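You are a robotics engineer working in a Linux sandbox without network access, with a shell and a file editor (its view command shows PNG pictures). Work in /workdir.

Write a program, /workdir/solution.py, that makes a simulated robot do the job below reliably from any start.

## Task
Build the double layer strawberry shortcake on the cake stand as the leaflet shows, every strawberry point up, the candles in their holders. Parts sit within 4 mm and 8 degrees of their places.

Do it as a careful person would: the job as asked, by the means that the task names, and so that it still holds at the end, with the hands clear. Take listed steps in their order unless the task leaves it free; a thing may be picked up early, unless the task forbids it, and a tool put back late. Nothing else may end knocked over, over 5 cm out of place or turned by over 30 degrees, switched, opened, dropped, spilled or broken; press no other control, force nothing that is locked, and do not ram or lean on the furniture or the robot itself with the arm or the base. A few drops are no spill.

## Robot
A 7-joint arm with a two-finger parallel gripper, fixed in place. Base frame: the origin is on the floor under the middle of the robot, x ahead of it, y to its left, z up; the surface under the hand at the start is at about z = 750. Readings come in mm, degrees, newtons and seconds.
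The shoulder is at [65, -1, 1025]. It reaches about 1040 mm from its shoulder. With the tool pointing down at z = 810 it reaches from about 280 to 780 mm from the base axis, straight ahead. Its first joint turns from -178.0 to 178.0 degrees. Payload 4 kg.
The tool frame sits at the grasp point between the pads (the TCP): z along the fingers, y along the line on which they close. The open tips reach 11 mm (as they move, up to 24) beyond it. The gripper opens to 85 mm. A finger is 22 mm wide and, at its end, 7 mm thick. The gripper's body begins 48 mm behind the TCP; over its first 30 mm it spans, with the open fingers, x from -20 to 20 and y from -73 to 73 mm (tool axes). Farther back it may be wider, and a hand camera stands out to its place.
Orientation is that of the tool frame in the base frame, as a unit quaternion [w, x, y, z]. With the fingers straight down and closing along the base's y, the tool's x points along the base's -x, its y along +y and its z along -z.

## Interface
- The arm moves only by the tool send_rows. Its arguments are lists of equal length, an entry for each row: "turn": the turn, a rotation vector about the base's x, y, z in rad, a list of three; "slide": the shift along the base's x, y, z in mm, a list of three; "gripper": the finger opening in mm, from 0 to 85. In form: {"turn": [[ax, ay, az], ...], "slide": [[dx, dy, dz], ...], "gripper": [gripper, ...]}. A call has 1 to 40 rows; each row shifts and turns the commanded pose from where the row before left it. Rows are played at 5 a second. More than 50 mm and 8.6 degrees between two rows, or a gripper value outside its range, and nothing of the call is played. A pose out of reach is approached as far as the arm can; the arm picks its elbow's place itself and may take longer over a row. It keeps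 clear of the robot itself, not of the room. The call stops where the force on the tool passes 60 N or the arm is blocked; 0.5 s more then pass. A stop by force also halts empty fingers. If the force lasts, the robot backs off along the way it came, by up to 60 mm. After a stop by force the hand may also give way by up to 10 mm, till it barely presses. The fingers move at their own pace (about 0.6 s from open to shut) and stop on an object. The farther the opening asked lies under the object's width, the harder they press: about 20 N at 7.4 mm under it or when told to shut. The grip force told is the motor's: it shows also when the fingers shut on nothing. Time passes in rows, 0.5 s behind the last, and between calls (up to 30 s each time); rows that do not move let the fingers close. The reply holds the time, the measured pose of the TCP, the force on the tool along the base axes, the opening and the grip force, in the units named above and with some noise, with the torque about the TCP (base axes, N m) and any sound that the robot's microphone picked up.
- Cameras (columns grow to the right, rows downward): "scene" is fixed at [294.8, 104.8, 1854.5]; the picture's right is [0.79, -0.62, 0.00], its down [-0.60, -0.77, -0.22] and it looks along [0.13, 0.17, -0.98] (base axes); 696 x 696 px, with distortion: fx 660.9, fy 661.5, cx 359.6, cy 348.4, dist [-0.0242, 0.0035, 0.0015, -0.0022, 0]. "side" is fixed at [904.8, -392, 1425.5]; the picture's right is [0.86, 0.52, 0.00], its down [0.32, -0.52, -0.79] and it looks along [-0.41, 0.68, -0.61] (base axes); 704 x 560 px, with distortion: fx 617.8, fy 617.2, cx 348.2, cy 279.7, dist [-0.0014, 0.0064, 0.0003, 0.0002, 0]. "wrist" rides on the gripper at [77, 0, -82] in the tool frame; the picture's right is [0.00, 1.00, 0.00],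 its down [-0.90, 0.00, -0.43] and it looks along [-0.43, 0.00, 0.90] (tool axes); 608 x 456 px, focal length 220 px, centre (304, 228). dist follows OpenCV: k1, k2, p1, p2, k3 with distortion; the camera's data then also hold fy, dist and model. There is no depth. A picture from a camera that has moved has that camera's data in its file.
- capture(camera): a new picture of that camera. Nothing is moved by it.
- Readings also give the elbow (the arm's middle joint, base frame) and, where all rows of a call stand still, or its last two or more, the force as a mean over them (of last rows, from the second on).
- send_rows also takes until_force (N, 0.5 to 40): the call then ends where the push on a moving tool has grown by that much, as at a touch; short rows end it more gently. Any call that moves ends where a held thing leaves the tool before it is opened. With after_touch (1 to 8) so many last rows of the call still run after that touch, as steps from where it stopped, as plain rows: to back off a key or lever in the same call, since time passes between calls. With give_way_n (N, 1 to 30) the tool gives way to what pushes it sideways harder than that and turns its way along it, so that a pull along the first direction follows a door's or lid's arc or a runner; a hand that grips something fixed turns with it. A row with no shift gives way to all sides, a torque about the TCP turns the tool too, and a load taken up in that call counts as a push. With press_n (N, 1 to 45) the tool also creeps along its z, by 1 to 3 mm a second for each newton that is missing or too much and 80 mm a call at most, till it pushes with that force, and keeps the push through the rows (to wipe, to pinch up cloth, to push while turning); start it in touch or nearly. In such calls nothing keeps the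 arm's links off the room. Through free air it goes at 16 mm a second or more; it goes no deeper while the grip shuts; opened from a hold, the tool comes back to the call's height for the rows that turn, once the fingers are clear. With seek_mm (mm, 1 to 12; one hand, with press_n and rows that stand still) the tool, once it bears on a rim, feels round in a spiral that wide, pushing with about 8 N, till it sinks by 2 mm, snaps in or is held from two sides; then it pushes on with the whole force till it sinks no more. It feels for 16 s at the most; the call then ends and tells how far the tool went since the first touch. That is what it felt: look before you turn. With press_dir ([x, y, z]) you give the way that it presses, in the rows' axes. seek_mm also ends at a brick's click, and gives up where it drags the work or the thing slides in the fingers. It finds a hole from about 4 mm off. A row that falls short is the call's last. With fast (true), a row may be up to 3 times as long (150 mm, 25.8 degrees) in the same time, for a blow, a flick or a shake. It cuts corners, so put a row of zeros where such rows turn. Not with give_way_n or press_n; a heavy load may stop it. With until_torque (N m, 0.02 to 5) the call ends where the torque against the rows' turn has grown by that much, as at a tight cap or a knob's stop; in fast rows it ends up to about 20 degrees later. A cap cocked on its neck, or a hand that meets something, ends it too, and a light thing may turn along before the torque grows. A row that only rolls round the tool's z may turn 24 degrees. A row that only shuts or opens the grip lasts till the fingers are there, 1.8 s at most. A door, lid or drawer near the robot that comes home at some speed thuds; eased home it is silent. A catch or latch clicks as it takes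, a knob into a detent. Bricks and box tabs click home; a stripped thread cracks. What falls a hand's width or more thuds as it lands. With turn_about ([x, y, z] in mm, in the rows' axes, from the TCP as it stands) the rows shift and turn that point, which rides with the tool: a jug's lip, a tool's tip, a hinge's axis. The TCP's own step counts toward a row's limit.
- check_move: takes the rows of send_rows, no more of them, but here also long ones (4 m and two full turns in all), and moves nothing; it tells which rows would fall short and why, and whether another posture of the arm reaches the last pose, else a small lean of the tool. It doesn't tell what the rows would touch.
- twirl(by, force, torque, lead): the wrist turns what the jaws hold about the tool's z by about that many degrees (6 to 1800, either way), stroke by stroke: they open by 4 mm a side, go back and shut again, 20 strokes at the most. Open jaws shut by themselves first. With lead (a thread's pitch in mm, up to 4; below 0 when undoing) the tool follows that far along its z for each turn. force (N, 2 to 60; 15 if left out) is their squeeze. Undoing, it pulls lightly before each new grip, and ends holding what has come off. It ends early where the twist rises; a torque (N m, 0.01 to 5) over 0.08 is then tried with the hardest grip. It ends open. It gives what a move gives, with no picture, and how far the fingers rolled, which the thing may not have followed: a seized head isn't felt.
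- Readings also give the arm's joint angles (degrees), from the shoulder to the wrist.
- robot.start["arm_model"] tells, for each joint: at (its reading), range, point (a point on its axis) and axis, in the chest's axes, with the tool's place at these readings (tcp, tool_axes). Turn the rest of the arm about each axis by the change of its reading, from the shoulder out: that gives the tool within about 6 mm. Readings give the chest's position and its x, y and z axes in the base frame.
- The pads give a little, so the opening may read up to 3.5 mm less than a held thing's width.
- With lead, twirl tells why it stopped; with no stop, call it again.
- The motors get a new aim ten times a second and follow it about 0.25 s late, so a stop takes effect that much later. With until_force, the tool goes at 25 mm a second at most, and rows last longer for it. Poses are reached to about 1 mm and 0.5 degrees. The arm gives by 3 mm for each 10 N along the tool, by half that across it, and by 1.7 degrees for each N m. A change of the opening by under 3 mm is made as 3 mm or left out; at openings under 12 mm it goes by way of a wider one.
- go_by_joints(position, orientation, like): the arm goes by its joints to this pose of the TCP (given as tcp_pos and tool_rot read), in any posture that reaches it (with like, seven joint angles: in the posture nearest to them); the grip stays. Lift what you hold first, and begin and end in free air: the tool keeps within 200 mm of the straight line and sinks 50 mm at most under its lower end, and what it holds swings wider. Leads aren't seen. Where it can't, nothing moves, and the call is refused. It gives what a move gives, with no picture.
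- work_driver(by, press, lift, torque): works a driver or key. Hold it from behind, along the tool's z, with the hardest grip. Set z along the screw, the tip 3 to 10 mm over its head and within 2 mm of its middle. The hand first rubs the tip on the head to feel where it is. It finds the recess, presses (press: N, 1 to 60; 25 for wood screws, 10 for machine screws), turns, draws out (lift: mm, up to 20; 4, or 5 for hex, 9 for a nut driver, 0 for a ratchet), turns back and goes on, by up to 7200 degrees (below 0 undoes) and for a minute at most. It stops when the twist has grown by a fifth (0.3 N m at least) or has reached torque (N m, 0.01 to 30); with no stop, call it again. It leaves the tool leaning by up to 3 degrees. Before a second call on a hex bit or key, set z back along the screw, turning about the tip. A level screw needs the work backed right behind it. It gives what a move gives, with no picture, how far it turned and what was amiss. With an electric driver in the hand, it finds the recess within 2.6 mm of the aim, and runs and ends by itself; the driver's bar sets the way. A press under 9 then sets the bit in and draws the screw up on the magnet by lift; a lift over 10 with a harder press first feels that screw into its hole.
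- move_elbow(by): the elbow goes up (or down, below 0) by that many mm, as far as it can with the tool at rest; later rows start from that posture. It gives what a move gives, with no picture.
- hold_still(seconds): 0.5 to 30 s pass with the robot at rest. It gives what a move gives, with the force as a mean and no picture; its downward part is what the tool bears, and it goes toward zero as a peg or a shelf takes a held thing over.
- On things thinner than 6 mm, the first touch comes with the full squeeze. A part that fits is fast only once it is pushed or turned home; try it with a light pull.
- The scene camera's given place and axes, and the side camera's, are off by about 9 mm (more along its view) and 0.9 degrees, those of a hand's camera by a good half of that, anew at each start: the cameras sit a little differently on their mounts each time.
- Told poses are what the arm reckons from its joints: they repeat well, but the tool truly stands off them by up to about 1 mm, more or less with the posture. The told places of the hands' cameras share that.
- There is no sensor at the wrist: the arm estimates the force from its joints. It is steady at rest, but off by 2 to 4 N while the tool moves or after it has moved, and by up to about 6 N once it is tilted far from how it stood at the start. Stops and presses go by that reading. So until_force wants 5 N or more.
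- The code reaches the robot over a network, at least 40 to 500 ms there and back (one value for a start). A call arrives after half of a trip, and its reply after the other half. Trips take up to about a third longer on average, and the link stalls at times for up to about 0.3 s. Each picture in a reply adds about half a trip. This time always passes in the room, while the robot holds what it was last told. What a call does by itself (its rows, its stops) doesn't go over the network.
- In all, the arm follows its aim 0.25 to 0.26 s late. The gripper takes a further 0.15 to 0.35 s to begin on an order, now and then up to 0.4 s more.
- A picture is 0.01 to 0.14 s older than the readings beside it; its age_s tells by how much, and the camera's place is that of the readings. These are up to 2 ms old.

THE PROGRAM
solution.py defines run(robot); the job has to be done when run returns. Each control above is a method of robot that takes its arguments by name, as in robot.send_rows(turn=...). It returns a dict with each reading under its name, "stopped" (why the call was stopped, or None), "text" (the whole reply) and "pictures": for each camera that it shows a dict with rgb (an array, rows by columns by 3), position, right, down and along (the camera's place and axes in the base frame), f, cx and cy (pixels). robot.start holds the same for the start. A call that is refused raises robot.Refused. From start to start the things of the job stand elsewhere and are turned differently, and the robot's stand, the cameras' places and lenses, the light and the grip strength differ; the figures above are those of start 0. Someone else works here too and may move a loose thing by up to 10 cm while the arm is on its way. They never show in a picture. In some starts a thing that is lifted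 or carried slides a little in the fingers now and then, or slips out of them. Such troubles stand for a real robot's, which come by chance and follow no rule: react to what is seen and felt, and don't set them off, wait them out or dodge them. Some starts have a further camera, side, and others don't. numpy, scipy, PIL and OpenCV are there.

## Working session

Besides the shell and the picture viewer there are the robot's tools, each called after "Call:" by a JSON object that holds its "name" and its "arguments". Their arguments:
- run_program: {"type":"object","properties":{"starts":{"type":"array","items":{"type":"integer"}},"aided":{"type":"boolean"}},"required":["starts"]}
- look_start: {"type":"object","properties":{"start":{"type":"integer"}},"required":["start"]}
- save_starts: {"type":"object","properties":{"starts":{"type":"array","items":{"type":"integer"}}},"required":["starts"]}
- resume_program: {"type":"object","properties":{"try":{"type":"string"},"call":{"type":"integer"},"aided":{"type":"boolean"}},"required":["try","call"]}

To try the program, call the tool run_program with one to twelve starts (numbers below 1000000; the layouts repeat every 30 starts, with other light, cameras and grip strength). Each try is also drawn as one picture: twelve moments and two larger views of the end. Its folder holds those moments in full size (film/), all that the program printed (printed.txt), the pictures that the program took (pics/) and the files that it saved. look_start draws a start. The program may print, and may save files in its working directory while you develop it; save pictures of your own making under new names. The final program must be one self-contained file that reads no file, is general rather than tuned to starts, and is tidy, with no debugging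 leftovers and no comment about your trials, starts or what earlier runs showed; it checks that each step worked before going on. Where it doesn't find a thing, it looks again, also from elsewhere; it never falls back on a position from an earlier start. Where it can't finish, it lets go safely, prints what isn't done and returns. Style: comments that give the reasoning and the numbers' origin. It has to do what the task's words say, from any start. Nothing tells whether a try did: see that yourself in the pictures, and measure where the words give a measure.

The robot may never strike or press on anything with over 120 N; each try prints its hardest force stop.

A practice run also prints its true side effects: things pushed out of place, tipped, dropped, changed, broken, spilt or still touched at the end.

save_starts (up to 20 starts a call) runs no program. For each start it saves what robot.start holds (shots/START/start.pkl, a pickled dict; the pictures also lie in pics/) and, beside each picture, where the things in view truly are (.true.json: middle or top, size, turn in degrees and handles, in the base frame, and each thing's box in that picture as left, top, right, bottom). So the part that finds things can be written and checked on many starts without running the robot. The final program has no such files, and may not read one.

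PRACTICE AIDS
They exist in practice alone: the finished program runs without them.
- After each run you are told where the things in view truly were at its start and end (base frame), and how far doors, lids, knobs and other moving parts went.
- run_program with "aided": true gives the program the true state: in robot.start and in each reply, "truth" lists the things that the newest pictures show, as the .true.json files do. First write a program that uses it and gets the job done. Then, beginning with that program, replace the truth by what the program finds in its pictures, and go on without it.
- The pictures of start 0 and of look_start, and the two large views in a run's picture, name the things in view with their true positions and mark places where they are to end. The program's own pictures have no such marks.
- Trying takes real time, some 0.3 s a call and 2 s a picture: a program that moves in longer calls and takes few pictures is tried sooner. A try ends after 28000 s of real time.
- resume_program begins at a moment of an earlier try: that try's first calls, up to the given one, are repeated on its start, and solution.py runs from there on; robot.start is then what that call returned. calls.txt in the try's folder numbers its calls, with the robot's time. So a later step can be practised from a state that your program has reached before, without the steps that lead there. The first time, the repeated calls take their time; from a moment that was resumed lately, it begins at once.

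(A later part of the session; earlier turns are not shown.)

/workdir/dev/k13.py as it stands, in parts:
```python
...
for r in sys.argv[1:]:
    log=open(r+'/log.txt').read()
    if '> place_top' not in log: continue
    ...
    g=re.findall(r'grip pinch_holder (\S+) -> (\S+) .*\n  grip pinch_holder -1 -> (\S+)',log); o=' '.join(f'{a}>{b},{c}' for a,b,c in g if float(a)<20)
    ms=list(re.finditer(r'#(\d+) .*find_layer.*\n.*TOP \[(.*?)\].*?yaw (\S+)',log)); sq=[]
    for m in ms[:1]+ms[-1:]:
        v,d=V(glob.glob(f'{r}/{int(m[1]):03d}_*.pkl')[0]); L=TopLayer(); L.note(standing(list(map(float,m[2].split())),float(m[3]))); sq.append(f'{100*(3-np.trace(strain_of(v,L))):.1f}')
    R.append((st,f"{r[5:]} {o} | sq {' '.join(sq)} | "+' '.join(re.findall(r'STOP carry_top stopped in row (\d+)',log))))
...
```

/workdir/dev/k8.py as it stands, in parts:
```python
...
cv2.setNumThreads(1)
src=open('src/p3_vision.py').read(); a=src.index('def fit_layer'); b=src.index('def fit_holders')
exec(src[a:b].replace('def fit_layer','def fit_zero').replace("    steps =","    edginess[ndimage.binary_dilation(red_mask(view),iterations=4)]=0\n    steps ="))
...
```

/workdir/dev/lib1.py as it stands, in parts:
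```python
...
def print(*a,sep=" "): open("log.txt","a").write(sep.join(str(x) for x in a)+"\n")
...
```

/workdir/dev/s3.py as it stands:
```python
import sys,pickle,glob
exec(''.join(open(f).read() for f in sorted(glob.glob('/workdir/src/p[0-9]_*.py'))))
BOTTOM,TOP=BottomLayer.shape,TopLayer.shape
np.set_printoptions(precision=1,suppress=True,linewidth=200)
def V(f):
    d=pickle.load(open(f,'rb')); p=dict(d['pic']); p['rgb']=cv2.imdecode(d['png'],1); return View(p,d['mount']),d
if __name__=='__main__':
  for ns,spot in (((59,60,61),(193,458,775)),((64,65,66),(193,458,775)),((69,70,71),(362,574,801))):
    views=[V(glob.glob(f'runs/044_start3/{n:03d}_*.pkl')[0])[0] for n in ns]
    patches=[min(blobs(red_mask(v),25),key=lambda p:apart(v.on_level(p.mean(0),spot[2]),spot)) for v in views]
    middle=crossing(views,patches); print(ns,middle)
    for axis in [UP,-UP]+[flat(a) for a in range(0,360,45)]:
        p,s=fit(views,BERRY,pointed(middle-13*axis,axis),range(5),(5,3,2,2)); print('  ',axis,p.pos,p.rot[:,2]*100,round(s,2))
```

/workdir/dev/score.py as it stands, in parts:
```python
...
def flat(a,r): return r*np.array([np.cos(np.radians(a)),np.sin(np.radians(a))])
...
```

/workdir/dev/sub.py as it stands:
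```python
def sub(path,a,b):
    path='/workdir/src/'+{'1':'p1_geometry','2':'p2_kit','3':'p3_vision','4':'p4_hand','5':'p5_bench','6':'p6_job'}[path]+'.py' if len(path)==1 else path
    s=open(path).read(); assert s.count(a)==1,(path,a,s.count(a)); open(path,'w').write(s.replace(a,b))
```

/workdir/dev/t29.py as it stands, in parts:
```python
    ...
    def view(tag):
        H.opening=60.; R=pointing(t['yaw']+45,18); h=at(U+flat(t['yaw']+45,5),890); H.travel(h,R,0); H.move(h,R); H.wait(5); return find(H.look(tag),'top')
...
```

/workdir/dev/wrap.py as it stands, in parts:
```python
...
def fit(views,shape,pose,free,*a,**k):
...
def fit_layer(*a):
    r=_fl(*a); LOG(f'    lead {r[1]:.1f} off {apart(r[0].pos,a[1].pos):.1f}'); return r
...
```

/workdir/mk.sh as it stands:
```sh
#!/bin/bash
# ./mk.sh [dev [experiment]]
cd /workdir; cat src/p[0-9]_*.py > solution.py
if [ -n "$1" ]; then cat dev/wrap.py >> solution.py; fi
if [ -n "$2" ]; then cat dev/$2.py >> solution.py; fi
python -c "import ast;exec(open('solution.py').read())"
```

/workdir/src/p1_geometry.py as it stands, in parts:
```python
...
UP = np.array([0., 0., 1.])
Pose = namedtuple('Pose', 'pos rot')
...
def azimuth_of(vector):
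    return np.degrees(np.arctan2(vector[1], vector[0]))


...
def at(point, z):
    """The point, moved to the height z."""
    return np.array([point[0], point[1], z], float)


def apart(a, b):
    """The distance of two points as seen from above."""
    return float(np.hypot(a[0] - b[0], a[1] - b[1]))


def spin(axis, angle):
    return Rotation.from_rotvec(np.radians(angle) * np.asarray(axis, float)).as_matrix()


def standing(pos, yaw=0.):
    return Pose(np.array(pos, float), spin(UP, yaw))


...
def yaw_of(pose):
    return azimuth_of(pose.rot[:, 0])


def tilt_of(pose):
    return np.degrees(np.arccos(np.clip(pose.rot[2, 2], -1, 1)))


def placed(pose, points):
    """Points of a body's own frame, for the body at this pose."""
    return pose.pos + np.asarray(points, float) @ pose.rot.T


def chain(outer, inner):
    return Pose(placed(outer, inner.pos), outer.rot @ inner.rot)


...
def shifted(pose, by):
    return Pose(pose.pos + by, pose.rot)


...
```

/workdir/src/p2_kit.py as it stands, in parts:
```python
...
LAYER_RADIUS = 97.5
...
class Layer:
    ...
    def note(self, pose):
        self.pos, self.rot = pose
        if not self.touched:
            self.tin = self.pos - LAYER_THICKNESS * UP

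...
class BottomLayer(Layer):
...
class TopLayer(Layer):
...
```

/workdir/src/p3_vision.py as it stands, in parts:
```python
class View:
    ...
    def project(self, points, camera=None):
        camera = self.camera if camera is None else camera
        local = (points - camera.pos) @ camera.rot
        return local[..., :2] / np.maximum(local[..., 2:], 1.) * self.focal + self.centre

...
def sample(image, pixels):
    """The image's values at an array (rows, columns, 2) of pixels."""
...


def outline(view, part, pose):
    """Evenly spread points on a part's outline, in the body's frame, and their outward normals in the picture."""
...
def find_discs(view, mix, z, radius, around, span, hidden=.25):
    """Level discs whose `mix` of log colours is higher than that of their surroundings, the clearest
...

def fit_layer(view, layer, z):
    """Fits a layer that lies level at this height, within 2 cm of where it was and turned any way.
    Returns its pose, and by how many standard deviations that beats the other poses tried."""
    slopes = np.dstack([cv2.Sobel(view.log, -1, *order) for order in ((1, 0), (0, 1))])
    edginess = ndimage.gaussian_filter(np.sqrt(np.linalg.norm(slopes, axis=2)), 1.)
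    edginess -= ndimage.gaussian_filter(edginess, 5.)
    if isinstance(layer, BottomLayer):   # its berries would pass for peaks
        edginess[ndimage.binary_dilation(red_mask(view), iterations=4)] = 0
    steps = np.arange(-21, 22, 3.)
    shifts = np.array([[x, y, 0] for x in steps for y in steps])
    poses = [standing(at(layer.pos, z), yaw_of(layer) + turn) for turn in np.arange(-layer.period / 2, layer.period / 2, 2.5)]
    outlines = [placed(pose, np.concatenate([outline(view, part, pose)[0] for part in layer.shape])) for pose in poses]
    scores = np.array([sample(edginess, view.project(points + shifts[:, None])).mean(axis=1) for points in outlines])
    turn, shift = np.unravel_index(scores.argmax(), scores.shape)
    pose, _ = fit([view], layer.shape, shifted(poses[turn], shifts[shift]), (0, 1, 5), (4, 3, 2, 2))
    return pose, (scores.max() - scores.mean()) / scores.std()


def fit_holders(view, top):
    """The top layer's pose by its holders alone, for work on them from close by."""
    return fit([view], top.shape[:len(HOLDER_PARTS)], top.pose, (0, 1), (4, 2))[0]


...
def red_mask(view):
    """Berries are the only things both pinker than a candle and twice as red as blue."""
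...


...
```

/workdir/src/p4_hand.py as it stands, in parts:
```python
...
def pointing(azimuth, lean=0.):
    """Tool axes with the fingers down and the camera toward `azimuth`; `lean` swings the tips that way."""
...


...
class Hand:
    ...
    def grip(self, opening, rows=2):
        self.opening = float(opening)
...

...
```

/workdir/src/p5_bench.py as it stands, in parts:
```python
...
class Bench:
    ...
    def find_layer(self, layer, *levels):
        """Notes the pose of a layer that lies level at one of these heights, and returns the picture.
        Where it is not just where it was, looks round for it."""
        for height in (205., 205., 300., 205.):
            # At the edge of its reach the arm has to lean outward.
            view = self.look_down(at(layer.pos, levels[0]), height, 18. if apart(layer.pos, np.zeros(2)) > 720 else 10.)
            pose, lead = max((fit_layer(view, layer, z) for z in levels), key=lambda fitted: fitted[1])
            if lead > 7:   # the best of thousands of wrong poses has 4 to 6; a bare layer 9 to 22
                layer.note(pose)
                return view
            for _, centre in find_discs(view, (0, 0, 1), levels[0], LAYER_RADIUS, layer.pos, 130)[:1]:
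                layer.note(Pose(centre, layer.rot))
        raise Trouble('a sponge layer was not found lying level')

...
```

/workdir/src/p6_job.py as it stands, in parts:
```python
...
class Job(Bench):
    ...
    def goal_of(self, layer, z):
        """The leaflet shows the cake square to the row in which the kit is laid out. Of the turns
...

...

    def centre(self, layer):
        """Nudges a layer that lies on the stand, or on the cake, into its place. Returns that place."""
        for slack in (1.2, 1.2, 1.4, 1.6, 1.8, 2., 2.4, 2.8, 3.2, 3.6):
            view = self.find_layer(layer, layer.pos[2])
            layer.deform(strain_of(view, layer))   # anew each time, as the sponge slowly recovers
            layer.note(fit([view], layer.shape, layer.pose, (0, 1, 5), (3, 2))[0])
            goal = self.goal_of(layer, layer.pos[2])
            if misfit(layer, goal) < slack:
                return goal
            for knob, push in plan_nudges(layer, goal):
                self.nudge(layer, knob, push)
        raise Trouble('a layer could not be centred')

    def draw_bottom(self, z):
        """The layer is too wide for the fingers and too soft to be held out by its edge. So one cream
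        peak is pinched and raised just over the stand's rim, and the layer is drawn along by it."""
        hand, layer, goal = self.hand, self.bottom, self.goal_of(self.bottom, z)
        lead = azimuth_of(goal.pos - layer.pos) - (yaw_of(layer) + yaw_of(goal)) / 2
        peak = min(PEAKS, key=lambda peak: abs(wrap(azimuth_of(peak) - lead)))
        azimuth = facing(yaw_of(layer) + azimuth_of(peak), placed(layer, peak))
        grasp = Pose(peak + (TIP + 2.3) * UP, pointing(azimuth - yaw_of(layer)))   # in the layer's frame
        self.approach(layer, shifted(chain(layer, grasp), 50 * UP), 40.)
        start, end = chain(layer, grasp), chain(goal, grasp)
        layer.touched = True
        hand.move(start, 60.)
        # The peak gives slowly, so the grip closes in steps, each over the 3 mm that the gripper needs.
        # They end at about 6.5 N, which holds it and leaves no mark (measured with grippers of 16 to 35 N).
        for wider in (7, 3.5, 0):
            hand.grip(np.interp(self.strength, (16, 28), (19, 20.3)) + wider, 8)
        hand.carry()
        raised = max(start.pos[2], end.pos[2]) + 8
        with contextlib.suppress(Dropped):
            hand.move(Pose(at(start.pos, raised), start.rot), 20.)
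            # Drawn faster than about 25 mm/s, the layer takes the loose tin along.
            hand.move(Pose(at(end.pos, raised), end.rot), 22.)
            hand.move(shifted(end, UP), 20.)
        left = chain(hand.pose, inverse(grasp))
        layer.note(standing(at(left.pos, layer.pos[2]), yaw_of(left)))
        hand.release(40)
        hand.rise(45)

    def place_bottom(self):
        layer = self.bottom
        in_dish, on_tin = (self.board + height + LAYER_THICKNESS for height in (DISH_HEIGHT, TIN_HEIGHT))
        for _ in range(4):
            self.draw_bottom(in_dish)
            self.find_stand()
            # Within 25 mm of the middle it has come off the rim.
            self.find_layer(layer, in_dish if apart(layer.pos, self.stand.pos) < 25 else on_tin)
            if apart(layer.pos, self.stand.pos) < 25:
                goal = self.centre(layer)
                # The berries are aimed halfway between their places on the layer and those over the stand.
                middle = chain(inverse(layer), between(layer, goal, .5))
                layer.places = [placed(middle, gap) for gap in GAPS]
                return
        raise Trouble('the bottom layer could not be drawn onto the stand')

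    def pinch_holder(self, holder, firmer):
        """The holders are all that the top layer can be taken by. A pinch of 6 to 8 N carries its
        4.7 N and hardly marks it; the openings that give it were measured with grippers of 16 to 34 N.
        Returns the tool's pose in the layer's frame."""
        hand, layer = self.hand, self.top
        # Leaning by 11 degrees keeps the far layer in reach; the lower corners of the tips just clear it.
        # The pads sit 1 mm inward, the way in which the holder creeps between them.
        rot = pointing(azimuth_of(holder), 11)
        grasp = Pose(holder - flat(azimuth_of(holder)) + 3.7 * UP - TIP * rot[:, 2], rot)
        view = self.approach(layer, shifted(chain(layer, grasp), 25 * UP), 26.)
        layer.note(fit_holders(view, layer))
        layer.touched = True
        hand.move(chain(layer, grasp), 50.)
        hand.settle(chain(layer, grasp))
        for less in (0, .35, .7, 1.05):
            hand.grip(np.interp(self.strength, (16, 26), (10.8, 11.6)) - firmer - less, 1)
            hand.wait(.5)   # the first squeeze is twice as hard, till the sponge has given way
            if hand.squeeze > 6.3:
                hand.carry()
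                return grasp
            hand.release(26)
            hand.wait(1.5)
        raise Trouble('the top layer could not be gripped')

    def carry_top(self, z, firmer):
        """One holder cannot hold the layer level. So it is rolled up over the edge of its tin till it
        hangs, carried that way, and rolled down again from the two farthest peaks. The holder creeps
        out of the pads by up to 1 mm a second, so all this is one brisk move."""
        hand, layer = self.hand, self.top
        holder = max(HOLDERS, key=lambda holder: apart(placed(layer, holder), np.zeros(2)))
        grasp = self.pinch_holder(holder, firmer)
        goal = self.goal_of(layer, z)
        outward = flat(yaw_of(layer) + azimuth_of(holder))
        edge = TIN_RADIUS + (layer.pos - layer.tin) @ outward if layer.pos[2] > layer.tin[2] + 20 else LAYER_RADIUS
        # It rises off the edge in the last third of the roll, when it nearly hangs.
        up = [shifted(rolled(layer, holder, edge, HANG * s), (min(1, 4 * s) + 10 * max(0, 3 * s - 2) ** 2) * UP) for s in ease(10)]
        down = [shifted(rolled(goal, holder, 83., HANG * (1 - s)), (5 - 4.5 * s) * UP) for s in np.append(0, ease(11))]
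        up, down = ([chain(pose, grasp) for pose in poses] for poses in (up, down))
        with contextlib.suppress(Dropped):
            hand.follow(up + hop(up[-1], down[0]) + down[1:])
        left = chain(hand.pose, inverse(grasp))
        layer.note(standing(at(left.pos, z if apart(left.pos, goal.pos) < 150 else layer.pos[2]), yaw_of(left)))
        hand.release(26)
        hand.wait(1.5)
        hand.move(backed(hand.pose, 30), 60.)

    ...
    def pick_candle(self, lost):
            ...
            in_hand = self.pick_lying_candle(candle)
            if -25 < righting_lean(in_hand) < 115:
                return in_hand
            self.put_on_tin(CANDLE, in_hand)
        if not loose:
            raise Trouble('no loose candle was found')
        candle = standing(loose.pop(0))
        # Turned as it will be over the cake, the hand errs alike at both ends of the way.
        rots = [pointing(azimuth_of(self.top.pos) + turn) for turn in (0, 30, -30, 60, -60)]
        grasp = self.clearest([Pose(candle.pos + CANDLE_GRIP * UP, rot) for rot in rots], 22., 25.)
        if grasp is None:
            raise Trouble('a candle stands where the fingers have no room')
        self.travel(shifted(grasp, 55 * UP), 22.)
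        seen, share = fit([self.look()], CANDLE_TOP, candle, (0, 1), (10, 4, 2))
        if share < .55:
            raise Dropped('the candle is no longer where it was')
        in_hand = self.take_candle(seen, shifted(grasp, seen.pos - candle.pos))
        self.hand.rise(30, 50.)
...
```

```bash
cd /workdir; rm -rf src_old5; cp -r src src_old5; python - <<'E'
exec(open('dev/sub.py').read())
sub('6','''        # The peak gives slowly, so the grip closes in steps, each over the 3 mm that the gripper needs.
        # They end at about 6.5 N, which holds it and leaves no mark (measured with grippers of 16 to 35 N).
        for wider in (7, 3.5, 0):
            hand.grip(np.interp(self.strength, (16, 28), (19, 20.3)) + wider, 8)
''','''        # The peak gives slowly, so the fingers first just touch it. The second opening gives 6 to 9 N, which
        # holds it; at 3 to 6 N a strong gripper hunts, and its jerks bruise the cream (measured from 16 to 35 N).
        for opening in (25.5, 19):
            hand.grip(opening, 8)
''')
sub('6','''        rots = [pointing(azimuth_of(self.top.pos) + turn) for turn in (0, 30, -30, 60, -60)]
''','''        # Other turns and leans are for a candle that stands close to the cake.
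        rots = [pointing(azimuth_of(self.top.pos) + turn, lean) for lean in (0, 20, 35) for turn in sorted(range(-120, 121, 30), key=abs)]
''')
sub('6',"(10.8, 11.6)","(10.8, 11.5)")
E
cat > dev/t1.py <<'E'
exec(open('dev/s3.py').read().split("if __name__")[0])
def fit_tipped(view, layer, near, span=21):
    slopes = np.dstack([cv2.Sobel(view.log, -1, *order) for order in ((1, 0), (0, 1))])
    edginess = ndimage.gaussian_filter(np.sqrt(np.linalg.norm(slopes, axis=2)), 1.)
    edginess -= ndimage.gaussian_filter(edginess, 5.)
    edginess[ndimage.binary_dilation(red_mask(view), iterations=4)] = 0
    steps = np.arange(-span, span+1, 3.)
    shifts = np.array([[x, y, 0] for x in steps for y in steps])
    poses = [chain(near,standing(np.zeros(3),turn)) for turn in np.arange(-layer.period / 2, layer.period / 2, 2.5)]
    outlines = [placed(pose, np.concatenate([outline(view, part, pose)[0] for part in layer.shape])) for pose in poses]
    scores = np.array([sample(edginess, view.project(points + shifts[:, None])).mean(axis=1) for points in outlines])
    turn, shift = np.unravel_index(scores.argmax(), scores.shape)
    pose, s = fit([view], layer.shape, shifted(poses[turn], shifts[shift]), (0, 1, 5), (4, 3, 2, 2))
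    p6,s6=fit([view], layer.shape, pose, range(6), (4, 3, 2, 2))
    return pose, (scores.max() - scores.mean()) / scores.std(),s,p6,s6
for run,ns,g in (('067_start45',(14,15,16),(420,520)),('067_start40',(17,18,19),(540,345)),('067_start40',(14,),(500,405))):
  for n in ns:
    v,d=V(glob.glob(f'runs/{run}/{n:03d}_*.pkl')[0]); T=[t for t in d['truth'] if 'bot' in t['name']][0]; print(run,n,T['centre'],T['yaw'],T['tilt'])
    L=BottomLayer()
    for a in (-7,0,4,8,12):
        near=Pose(at(g,828-.4*abs(a)),spin(flat(-50+90),a)@spin(UP,10))
        p,lead,s,p6,s6=fit_tipped(v,L,near,39)
        print('  ',a,p.pos,f'lead {lead:.1f} share {s:.2f} |',p6.pos-3.5*p6.rot[:,2]-T['centre'],f'yaw {yaw_of(p6):.1f} tilt {tilt_of(p6):.1f} az {azimuth_of(p6.rot[:,2]):.0f} share {s6:.2f}')
E
python dev/t1.py
```

```text
067_start45 14 [403.0, 538.0, 825.0] -35.0 6
   -7 [396.8 540.4 825.3] lead 6.8 share 0.41 | [-5.5  2.  -4.4] yaw 6.2 tilt 0.7 az -164 share 0.43
   0 [399.4 538.3 828. ] lead 7.3 share 0.38 | [-4.7  1.6 -4. ] yaw 6.8 tilt 0.4 az -68 share 0.43
   4 [400.1 537.8 826.3] lead 6.9 share 0.38 | [-3.6  1.2 -5.2] yaw 8.0 tilt 5.0 az -44 share 0.37
   8 [406.6 539.4 825.1] lead 7.3 share 0.39 | [ 3.2  2.2 -3. ] yaw 8.1 tilt 7.3 az -78 share 0.37
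   12 [406.2 539.4 823.7] lead 6.9 share 0.33 | [ 2.5  1.8 -5.3] yaw 8.1 tilt 6.8 az -47 share 0.38
067_start45 15 [403.0, 538.0, 825.0] -35.0 6
   -7 [404.7 539.7 825. ] lead 6.5 share 0.36 | [ 2.3  1.3 -2.9] yaw 10.3 tilt 4.7 az 91 share 0.36
   0 [399.2 538.1 828. ] lead 6.8 share 0.40 | [-4.6  1.2 -3.2] yaw 6.5 tilt 0.4 az 132 share 0.44
   4 [406.8 539.2 826.5] lead 7.0 share 0.41 | [ 4.   2.2 -1.4] yaw 8.4 tilt 10.4 az -106 share 0.44
   8 [406.4 539.1 825.1] lead 8.0 share 0.38 | [ 3.3  2.2 -3.5] yaw 8.3 tilt 9.3 az -83 share 0.39
   12 [405.9 539.  823.6] lead 7.4 share 0.39 | [ 2.7  2.  -5.3] yaw 8.1 tilt 9.6 az -61 share 0.38
067_start45 16 [403.0, 538.0, 825.0] -35.0 6
   -7 [403.3 537.7 825.1] lead 5.3 share 0.35 | [  2.5  -0.9 -21.1] yaw 10.0 tilt 5.7 az 53 share 0.39
   0 [410.6 539.8 828. ] lead 5.6 share 0.36 | [ 7.3  2.  -1.9] yaw 8.0 tilt 3.9 az -130 share 0.34
   4 [401.9 533.9 826.3] lead 5.5 share 0.34 | [ 0.1 -2.7 -4.7] yaw 10.4 tilt 12.5 az -43 share 0.39
   8 [403.  535.1 825. ] lead 6.5 share 0.32 | [  1.5  -2.1 -11.9] yaw 9.7 tilt 10.2 az -59 share 0.39
   12 [404.4 535.2 823.3] lead 7.5 share 0.38 | [  1.6  -2.  -11.7] yaw 9.7 tilt 10.0 az -58 share 0.40
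067_start40 17 [524.0, 376.0, 826.0] -35.0 3
   -7 [522.6 376.3 825.1] lead 6.3 share 0.32 | [-1.1 -0.3 -4.5] yaw 12.2 tilt 3.9 az 139 share 0.35
   0 [525.1 378.4 828. ] lead 9.7 share 0.35 | [1.  1.8 0.4] yaw 9.2 tilt 6.3 az -147 share 0.36
   4 [524.8 378.3 826.4] lead 9.0 share 0.33 | [1.  1.7 0.6] yaw 9.0 tilt 6.7 az -147 share 0.36
   8 [523.8 377.5 824.9] lead 7.9 share 0.33 | [ 0.4  2.6 -3. ] yaw 9.1 tilt 6.8 az -125 share 0.36
   12 [523.2 378.2 823.5] lead 6.8 share 0.32 | [-1.6  2.2 -7.5] yaw 7.5 tilt 10.6 az -114 share 0.38
067_start40 18 [524.0, 376.0, 826.0] -35.0 3
   -7 [524.8 377.  825.3] lead 6.2 share 0.32 | [-0.2 -0.3 -4.3] yaw 12.3 tilt 7.6 az 151 share 0.33
   0 [525.  378.5 828. ] lead 9.5 share 0.34 | [ 0.9  3.  -2.9] yaw 9.3 tilt 7.0 az -120 share 0.36
   4 [524.7 378.2 826.4] lead 8.6 share 0.34 | [ 1.   2.9 -2.6] yaw 9.2 tilt 7.1 az -119 share 0.38
   8 [524.3 378.6 824.9] lead 7.9 share 0.33 | [ 0.5  2.6 -4.6] yaw 8.5 tilt 8.9 az -105 share 0.38
   12 [522.2 376.7 823.5] lead 6.5 share 0.27 | [-1.7  2.2 -7.5] yaw 7.4 tilt 11.0 az -114 share 0.33
067_start40 19 [524.0, 376.0, 826.0] -35.0 3
   -7 [522.4 376.2 825.2] lead 6.9 share 0.33 | [-1.3  2.4 -9.9] yaw 7.0 tilt 12.3 az -120 share 0.40
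   0 [522.7 375.9 828. ] lead 8.2 share 0.33 | [ -1.    2.4 -10. ] yaw 7.3 tilt 11.7 az -117 share 0.41
   4 [525.5 377.7 826.4] lead 8.5 share 0.36 | [ -0.5   2.9 -10.4] yaw 7.5 tilt 13.8 az -112 share 0.44
   8 [525.2 378.2 824.8] lead 8.5 share 0.39 | [ -0.4   2.7 -10.1] yaw 7.6 tilt 13.2 az -113 share 0.43
   12 [524.5 378.3 823.3] lead 8.7 share 0.38 | [ -0.5   3.  -10.3] yaw 7.4 tilt 13.7 az -112 share 0.43
067_start40 14 [490.0, 421.0, 828.0] -35.0 0
   -7 [488.9 420.6 825. ] lead 10.5 share 0.29 | [-1.4  0.3 -6.3] yaw 9.9 tilt 3.2 az -152 share 0.38
   0 [488.4 420.4 828. ] lead 14.3 share 0.36 | [-1.3  0.6 -7.1] yaw 9.8 tilt 3.7 az -142 share 0.42
   4 [489.5 421.1 826.5] lead 12.6 share 0.33 | [-0.3  0.4 -5.4] yaw 9.2 tilt 5.1 az -122 share 0.43
   8 [489.5 421.2 825.1] lead 10.9 share 0.33 | [-0.3  0.4 -5.3] yaw 9.2 tilt 5.1 az -122 share 0.43
   12 [488.8 422.1 822.9] lead 8.1 share 0.31 | [-0.5  0.4 -6. ] yaw 9.3 tilt 5.0 az -126 share 0.43
```

```bash
cd /workdir; cat > dev/t2.py <<'E'
exec(open('dev/s3.py').read().split("if __name__")[0])
import re,time
from multiprocessing import Pool
src=open('src/p3_vision.py').read(); a=src.index('def fit_layer'); b=src.index('def fit_holders')
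exec(src[a:b].replace('def fit_layer','def fit_wide').replace('(-21, 22, 3.)','(-39, 40, 3.)'))
def one(a):
    f,kind,pos,yaw=a; v,d=V(f); out=[]
    for off in (np.zeros(3),flat(hash(f)%360,75)):
        L=TopLayer() if kind=='TOP' else BottomLayer(); L.note(standing(pos+off,yaw+10))
        for F in (fit_layer,fit_wide):
            t=time.process_time(); p,lead=F(v,L,pos[2]); out+=[lead,apart(p.pos,pos)]; t=time.process_time()-t
    return f,kind,out,t
J=[]
for r in sorted(glob.glob('runs/06[67]_*')):
    log=open(r+'/log.txt').read()
    for m in re.finditer(r'#(\d+) .*find_layer.*\n.*find_layer (\w+) \[(.*?)\].*?yaw (\S+).*\n    lead (\S+)',log):
        if float(m[5])>7: J.append((glob.glob(f'{r}/{int(m[1]):03d}_*.pkl')[0],m[2],np.array(list(map(float,m[3].split()))),float(m[4])))
with Pool(8) as p: R=p.map(one,J)
for kind in ('TOP','BOTTOM'):
    A=np.array([o for f,k,o,t in R if k==kind]); print(kind,len(A))
    for c,n in enumerate(('true21','off','true39','off','false21','off','false39','off')): print('  ',n,np.percentile(A[:,c],[0,2,10,50,90,98,100]))
print(np.mean([t for *_,t in R]))
E
OMP_NUM_THREADS=1 python dev/t2.py
```

```text
TOP 79
   true21 [ 8.4 10.9 15.2 17.8 19.5 20.5 20.9]
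   off [0.  0.  0.  0.  0.1 0.1 0.3]
   true39 [ 6.7 10.1 17.1 19.8 22.  23.  24. ]
   off [0.  0.  0.  0.  0.1 0.1 0.3]
   false21 [2.4 2.6 3.3 4.4 5.3 6.7 7.5]
   off [46.3 47.9 51.8 70.1 89.3 94.4 96.9]
   false39 [2.6 2.7 3.  4.9 6.  6.8 7.2]
   off [ 24.   26.7  35.9  51.1 110.3 122.4 125.2]
BOTTOM 102
   true21 [10.8 11.4 11.9 20.9 23.5 24.7 25.2]
   off [0.  0.  0.  0.  0.1 0.4 2. ]
   true39 [12.  13.5 14.  24.2 27.9 28.9 29.1]
   off [0.  0.  0.  0.  0.1 0.4 2. ]
   false21 [3.  3.2 3.4 4.3 5.5 6.  6.5]
   off [ 45.2  53.6  58.3  67.1  94.5  98.7 101.1]
   false39 [2.8 3.  3.3 4.6 5.7 6.1 6.7]
   off [ 35.1  35.8  44.8  63.7 104.9 121.1 131.3]
0.8072021619005524
```

```bash
cd /workdir; python - <<'E'
exec(open('dev/sub.py').read())
sub('3','''def fit_layer(view, layer, z):
    """Fits a layer that lies level at this height, within 2 cm of where it was and turned any way.''','''def fit_layer(view, layer, z, span=21):
    """Fits a layer that lies level at this height, within `span` of where it was and turned any way.''')
sub('3','steps = np.arange(-21, 22, 3.)','steps = np.arange(-span, span + 1, 3.)')
sub('5','''        for height in (205., 205., 300., 205.):
''','''        # The best of thousands of wrong poses leads by 3 to 7, a bare layer by 10 to 25. In between, it looks again.
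        for height, span, sure in ((205., 21, 9), (205., 39, 9), (300., 39, 9), (205., 39, 8), (205., 21, 6.7)):
''')
sub('5','''            pose, lead = max((fit_layer(view, layer, z) for z in levels), key=lambda fitted: fitted[1])
            if lead > 7:   # the best of thousands of wrong poses has 4 to 6; a bare layer 9 to 22
                layer.note(pose)
                return view
            for _, centre in find_discs(view, (0, 0, 1), levels[0], LAYER_RADIUS, layer.pos, 130)[:1]:
                layer.note(Pose(centre, layer.rot))
''','''            pose, lead = max((fit_layer(view, layer, z, span) for z in levels), key=lambda fitted: fitted[1])
            if lead > 6.7:
                layer.note(pose)
                if lead > sure:
                    return view
            else:
                for _, centre in find_discs(view, (0, 0, 1), levels[0], LAYER_RADIUS, layer.pos, 130)[:1]:
                    layer.note(Pose(centre, layer.rot))
''')
E
grep -n "def place_bottom" -A16 src/p6_job.py | head -5; cat dev/g10.py | head -30; ls dev
```

```text
112:    def place_bottom(self):
113-        layer = self.bottom
114-        in_dish, on_tin = (self.board + height + LAYER_THICKNESS for height in (DISH_HEIGHT, TIN_HEIGHT))
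115-        for _ in range(4):
116-            self.draw_bottom(in_dish)

def experiment(robot):
    job=Job(robot); hand=job.hand; job.survey()
    LOG('strength',job.strength)
    for n,orders in enumerate(((27.0,26.8,26.6,26.4,26.2,26.0),(25.8,25.6,25.4,25.2,25.0,24.6),(26.6,26.4,26.2,26.0,25.8,25.6))):
        berry=standing(job.loose['berry'].pop(0)); grasp=job.berry_grasp(berry,azimuth_of(berry.pos),(0,))
        job.travel(shifted(grasp,60*UP),40.); hand.move(grasp); hand.settle(grasp)
        for order in orders:
            o=[]
            for rows in (1,1,20,20):
                still=[[0.,0.,0.]]*rows; t=robot.state['time']
                r=robot.r.send_rows(turn=still,slide=still,gripper=[order]*rows); robot.state=r
                o.append(f"{r['width']}/{r['grip_force']}"+(f"(STOP {r['stopped'][11:18]})" if r['stopped'] else ''))
            LOG('order',order,' '.join(o))
            hand.readings=r; hand.opening=34.; still=[[0.,0.,0.]]*3; robot.r.send_rows(turn=still,slide=still,gripper=[34.]*3)
        hand.rise(60)
    LOG(r['text'])
b1.py
ba0.py
c1.py
cal1.py
cal2.py
cal3.py
cal4.py
cand1.py
car.sh
col.py
common.py
crop.py
dent.py
dent2.py
dent3.py
dent4.py
dim1.py
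dim2.py
dim3.py
dim4.py
ds.py
e1.py
e10.py
e11.py
e2.py
e3.py
e4.py
e5.py
e6.py
e7.py
e8.py
e9.py
f1.py
fw.py
g1.py
g10.py
g11.py
g2.py
g3.py
geo.py
he0.npy
k1.py
k10.py
k11.py
k12.py
k13.py
k2.py
k3.py
k4.py
k5.py
k6.py
k7.py
k8.py
k9.py
leaf.py
leafplane.npy
lib0.py
lib1.py
m1.py
m2.py
m3.py
m4.py
m5.py
mont.py
mount.pkl
mount2.pkl
mount_lin.pkl
mount_lin2.pkl
mount_log.pkl
mount_nrm.pkl
moved.py
moved2.py
nud.py
reach.py
rect.py
s1.py
s10.py
s11.py
s12.py
s2.py
s3.py
s4.py
s5.py
s6.py
s7.py
s8.py
s9.py
score.py
shapes0.py
shares.py
sub.py
t1.py
t10.py
t11.py
t12.py
t13.py
t14.py
t15.py
t16.py
t2.py
t20.py
t21.py
t22.py
t23.py
t24.py
t25.py
t27.py
t28.py
t29.py
t3.py
t30.py
t31.py
t32.py
t33.py
t34.py
t35.py
t36.py
t4.py
t5.py
t6.py
t7.py
t8.py
t9.py
tilt1.py
tin.py
tin2.py
track.py
v1.py
wrap.py
```

```bash
cd /workdir; python - <<'E'
exec(open('dev/sub.py').read())
sub('6','''    def centre(self, layer):
        """Nudges a layer that lies on the stand, or on the cake, into its place. Returns that place."""''','''    def centre(self, layer, z):
        """Nudges a layer that lies at this height, on the stand or on the cake, into its place. Returns that place."""''')
sub('6','view = self.find_layer(layer, layer.pos[2])','view = self.find_layer(layer, z)')
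sub('6','goal = self.goal_of(layer, layer.pos[2])','goal = self.goal_of(layer, z)')
sub('6','goal = self.centre(layer)\n','goal = self.centre(layer, in_dish)\n')
sub('6','                self.centre(layer)\n','                self.centre(layer, on_cake)\n')
E
./mk.sh dev
```

```text
(no output)
```

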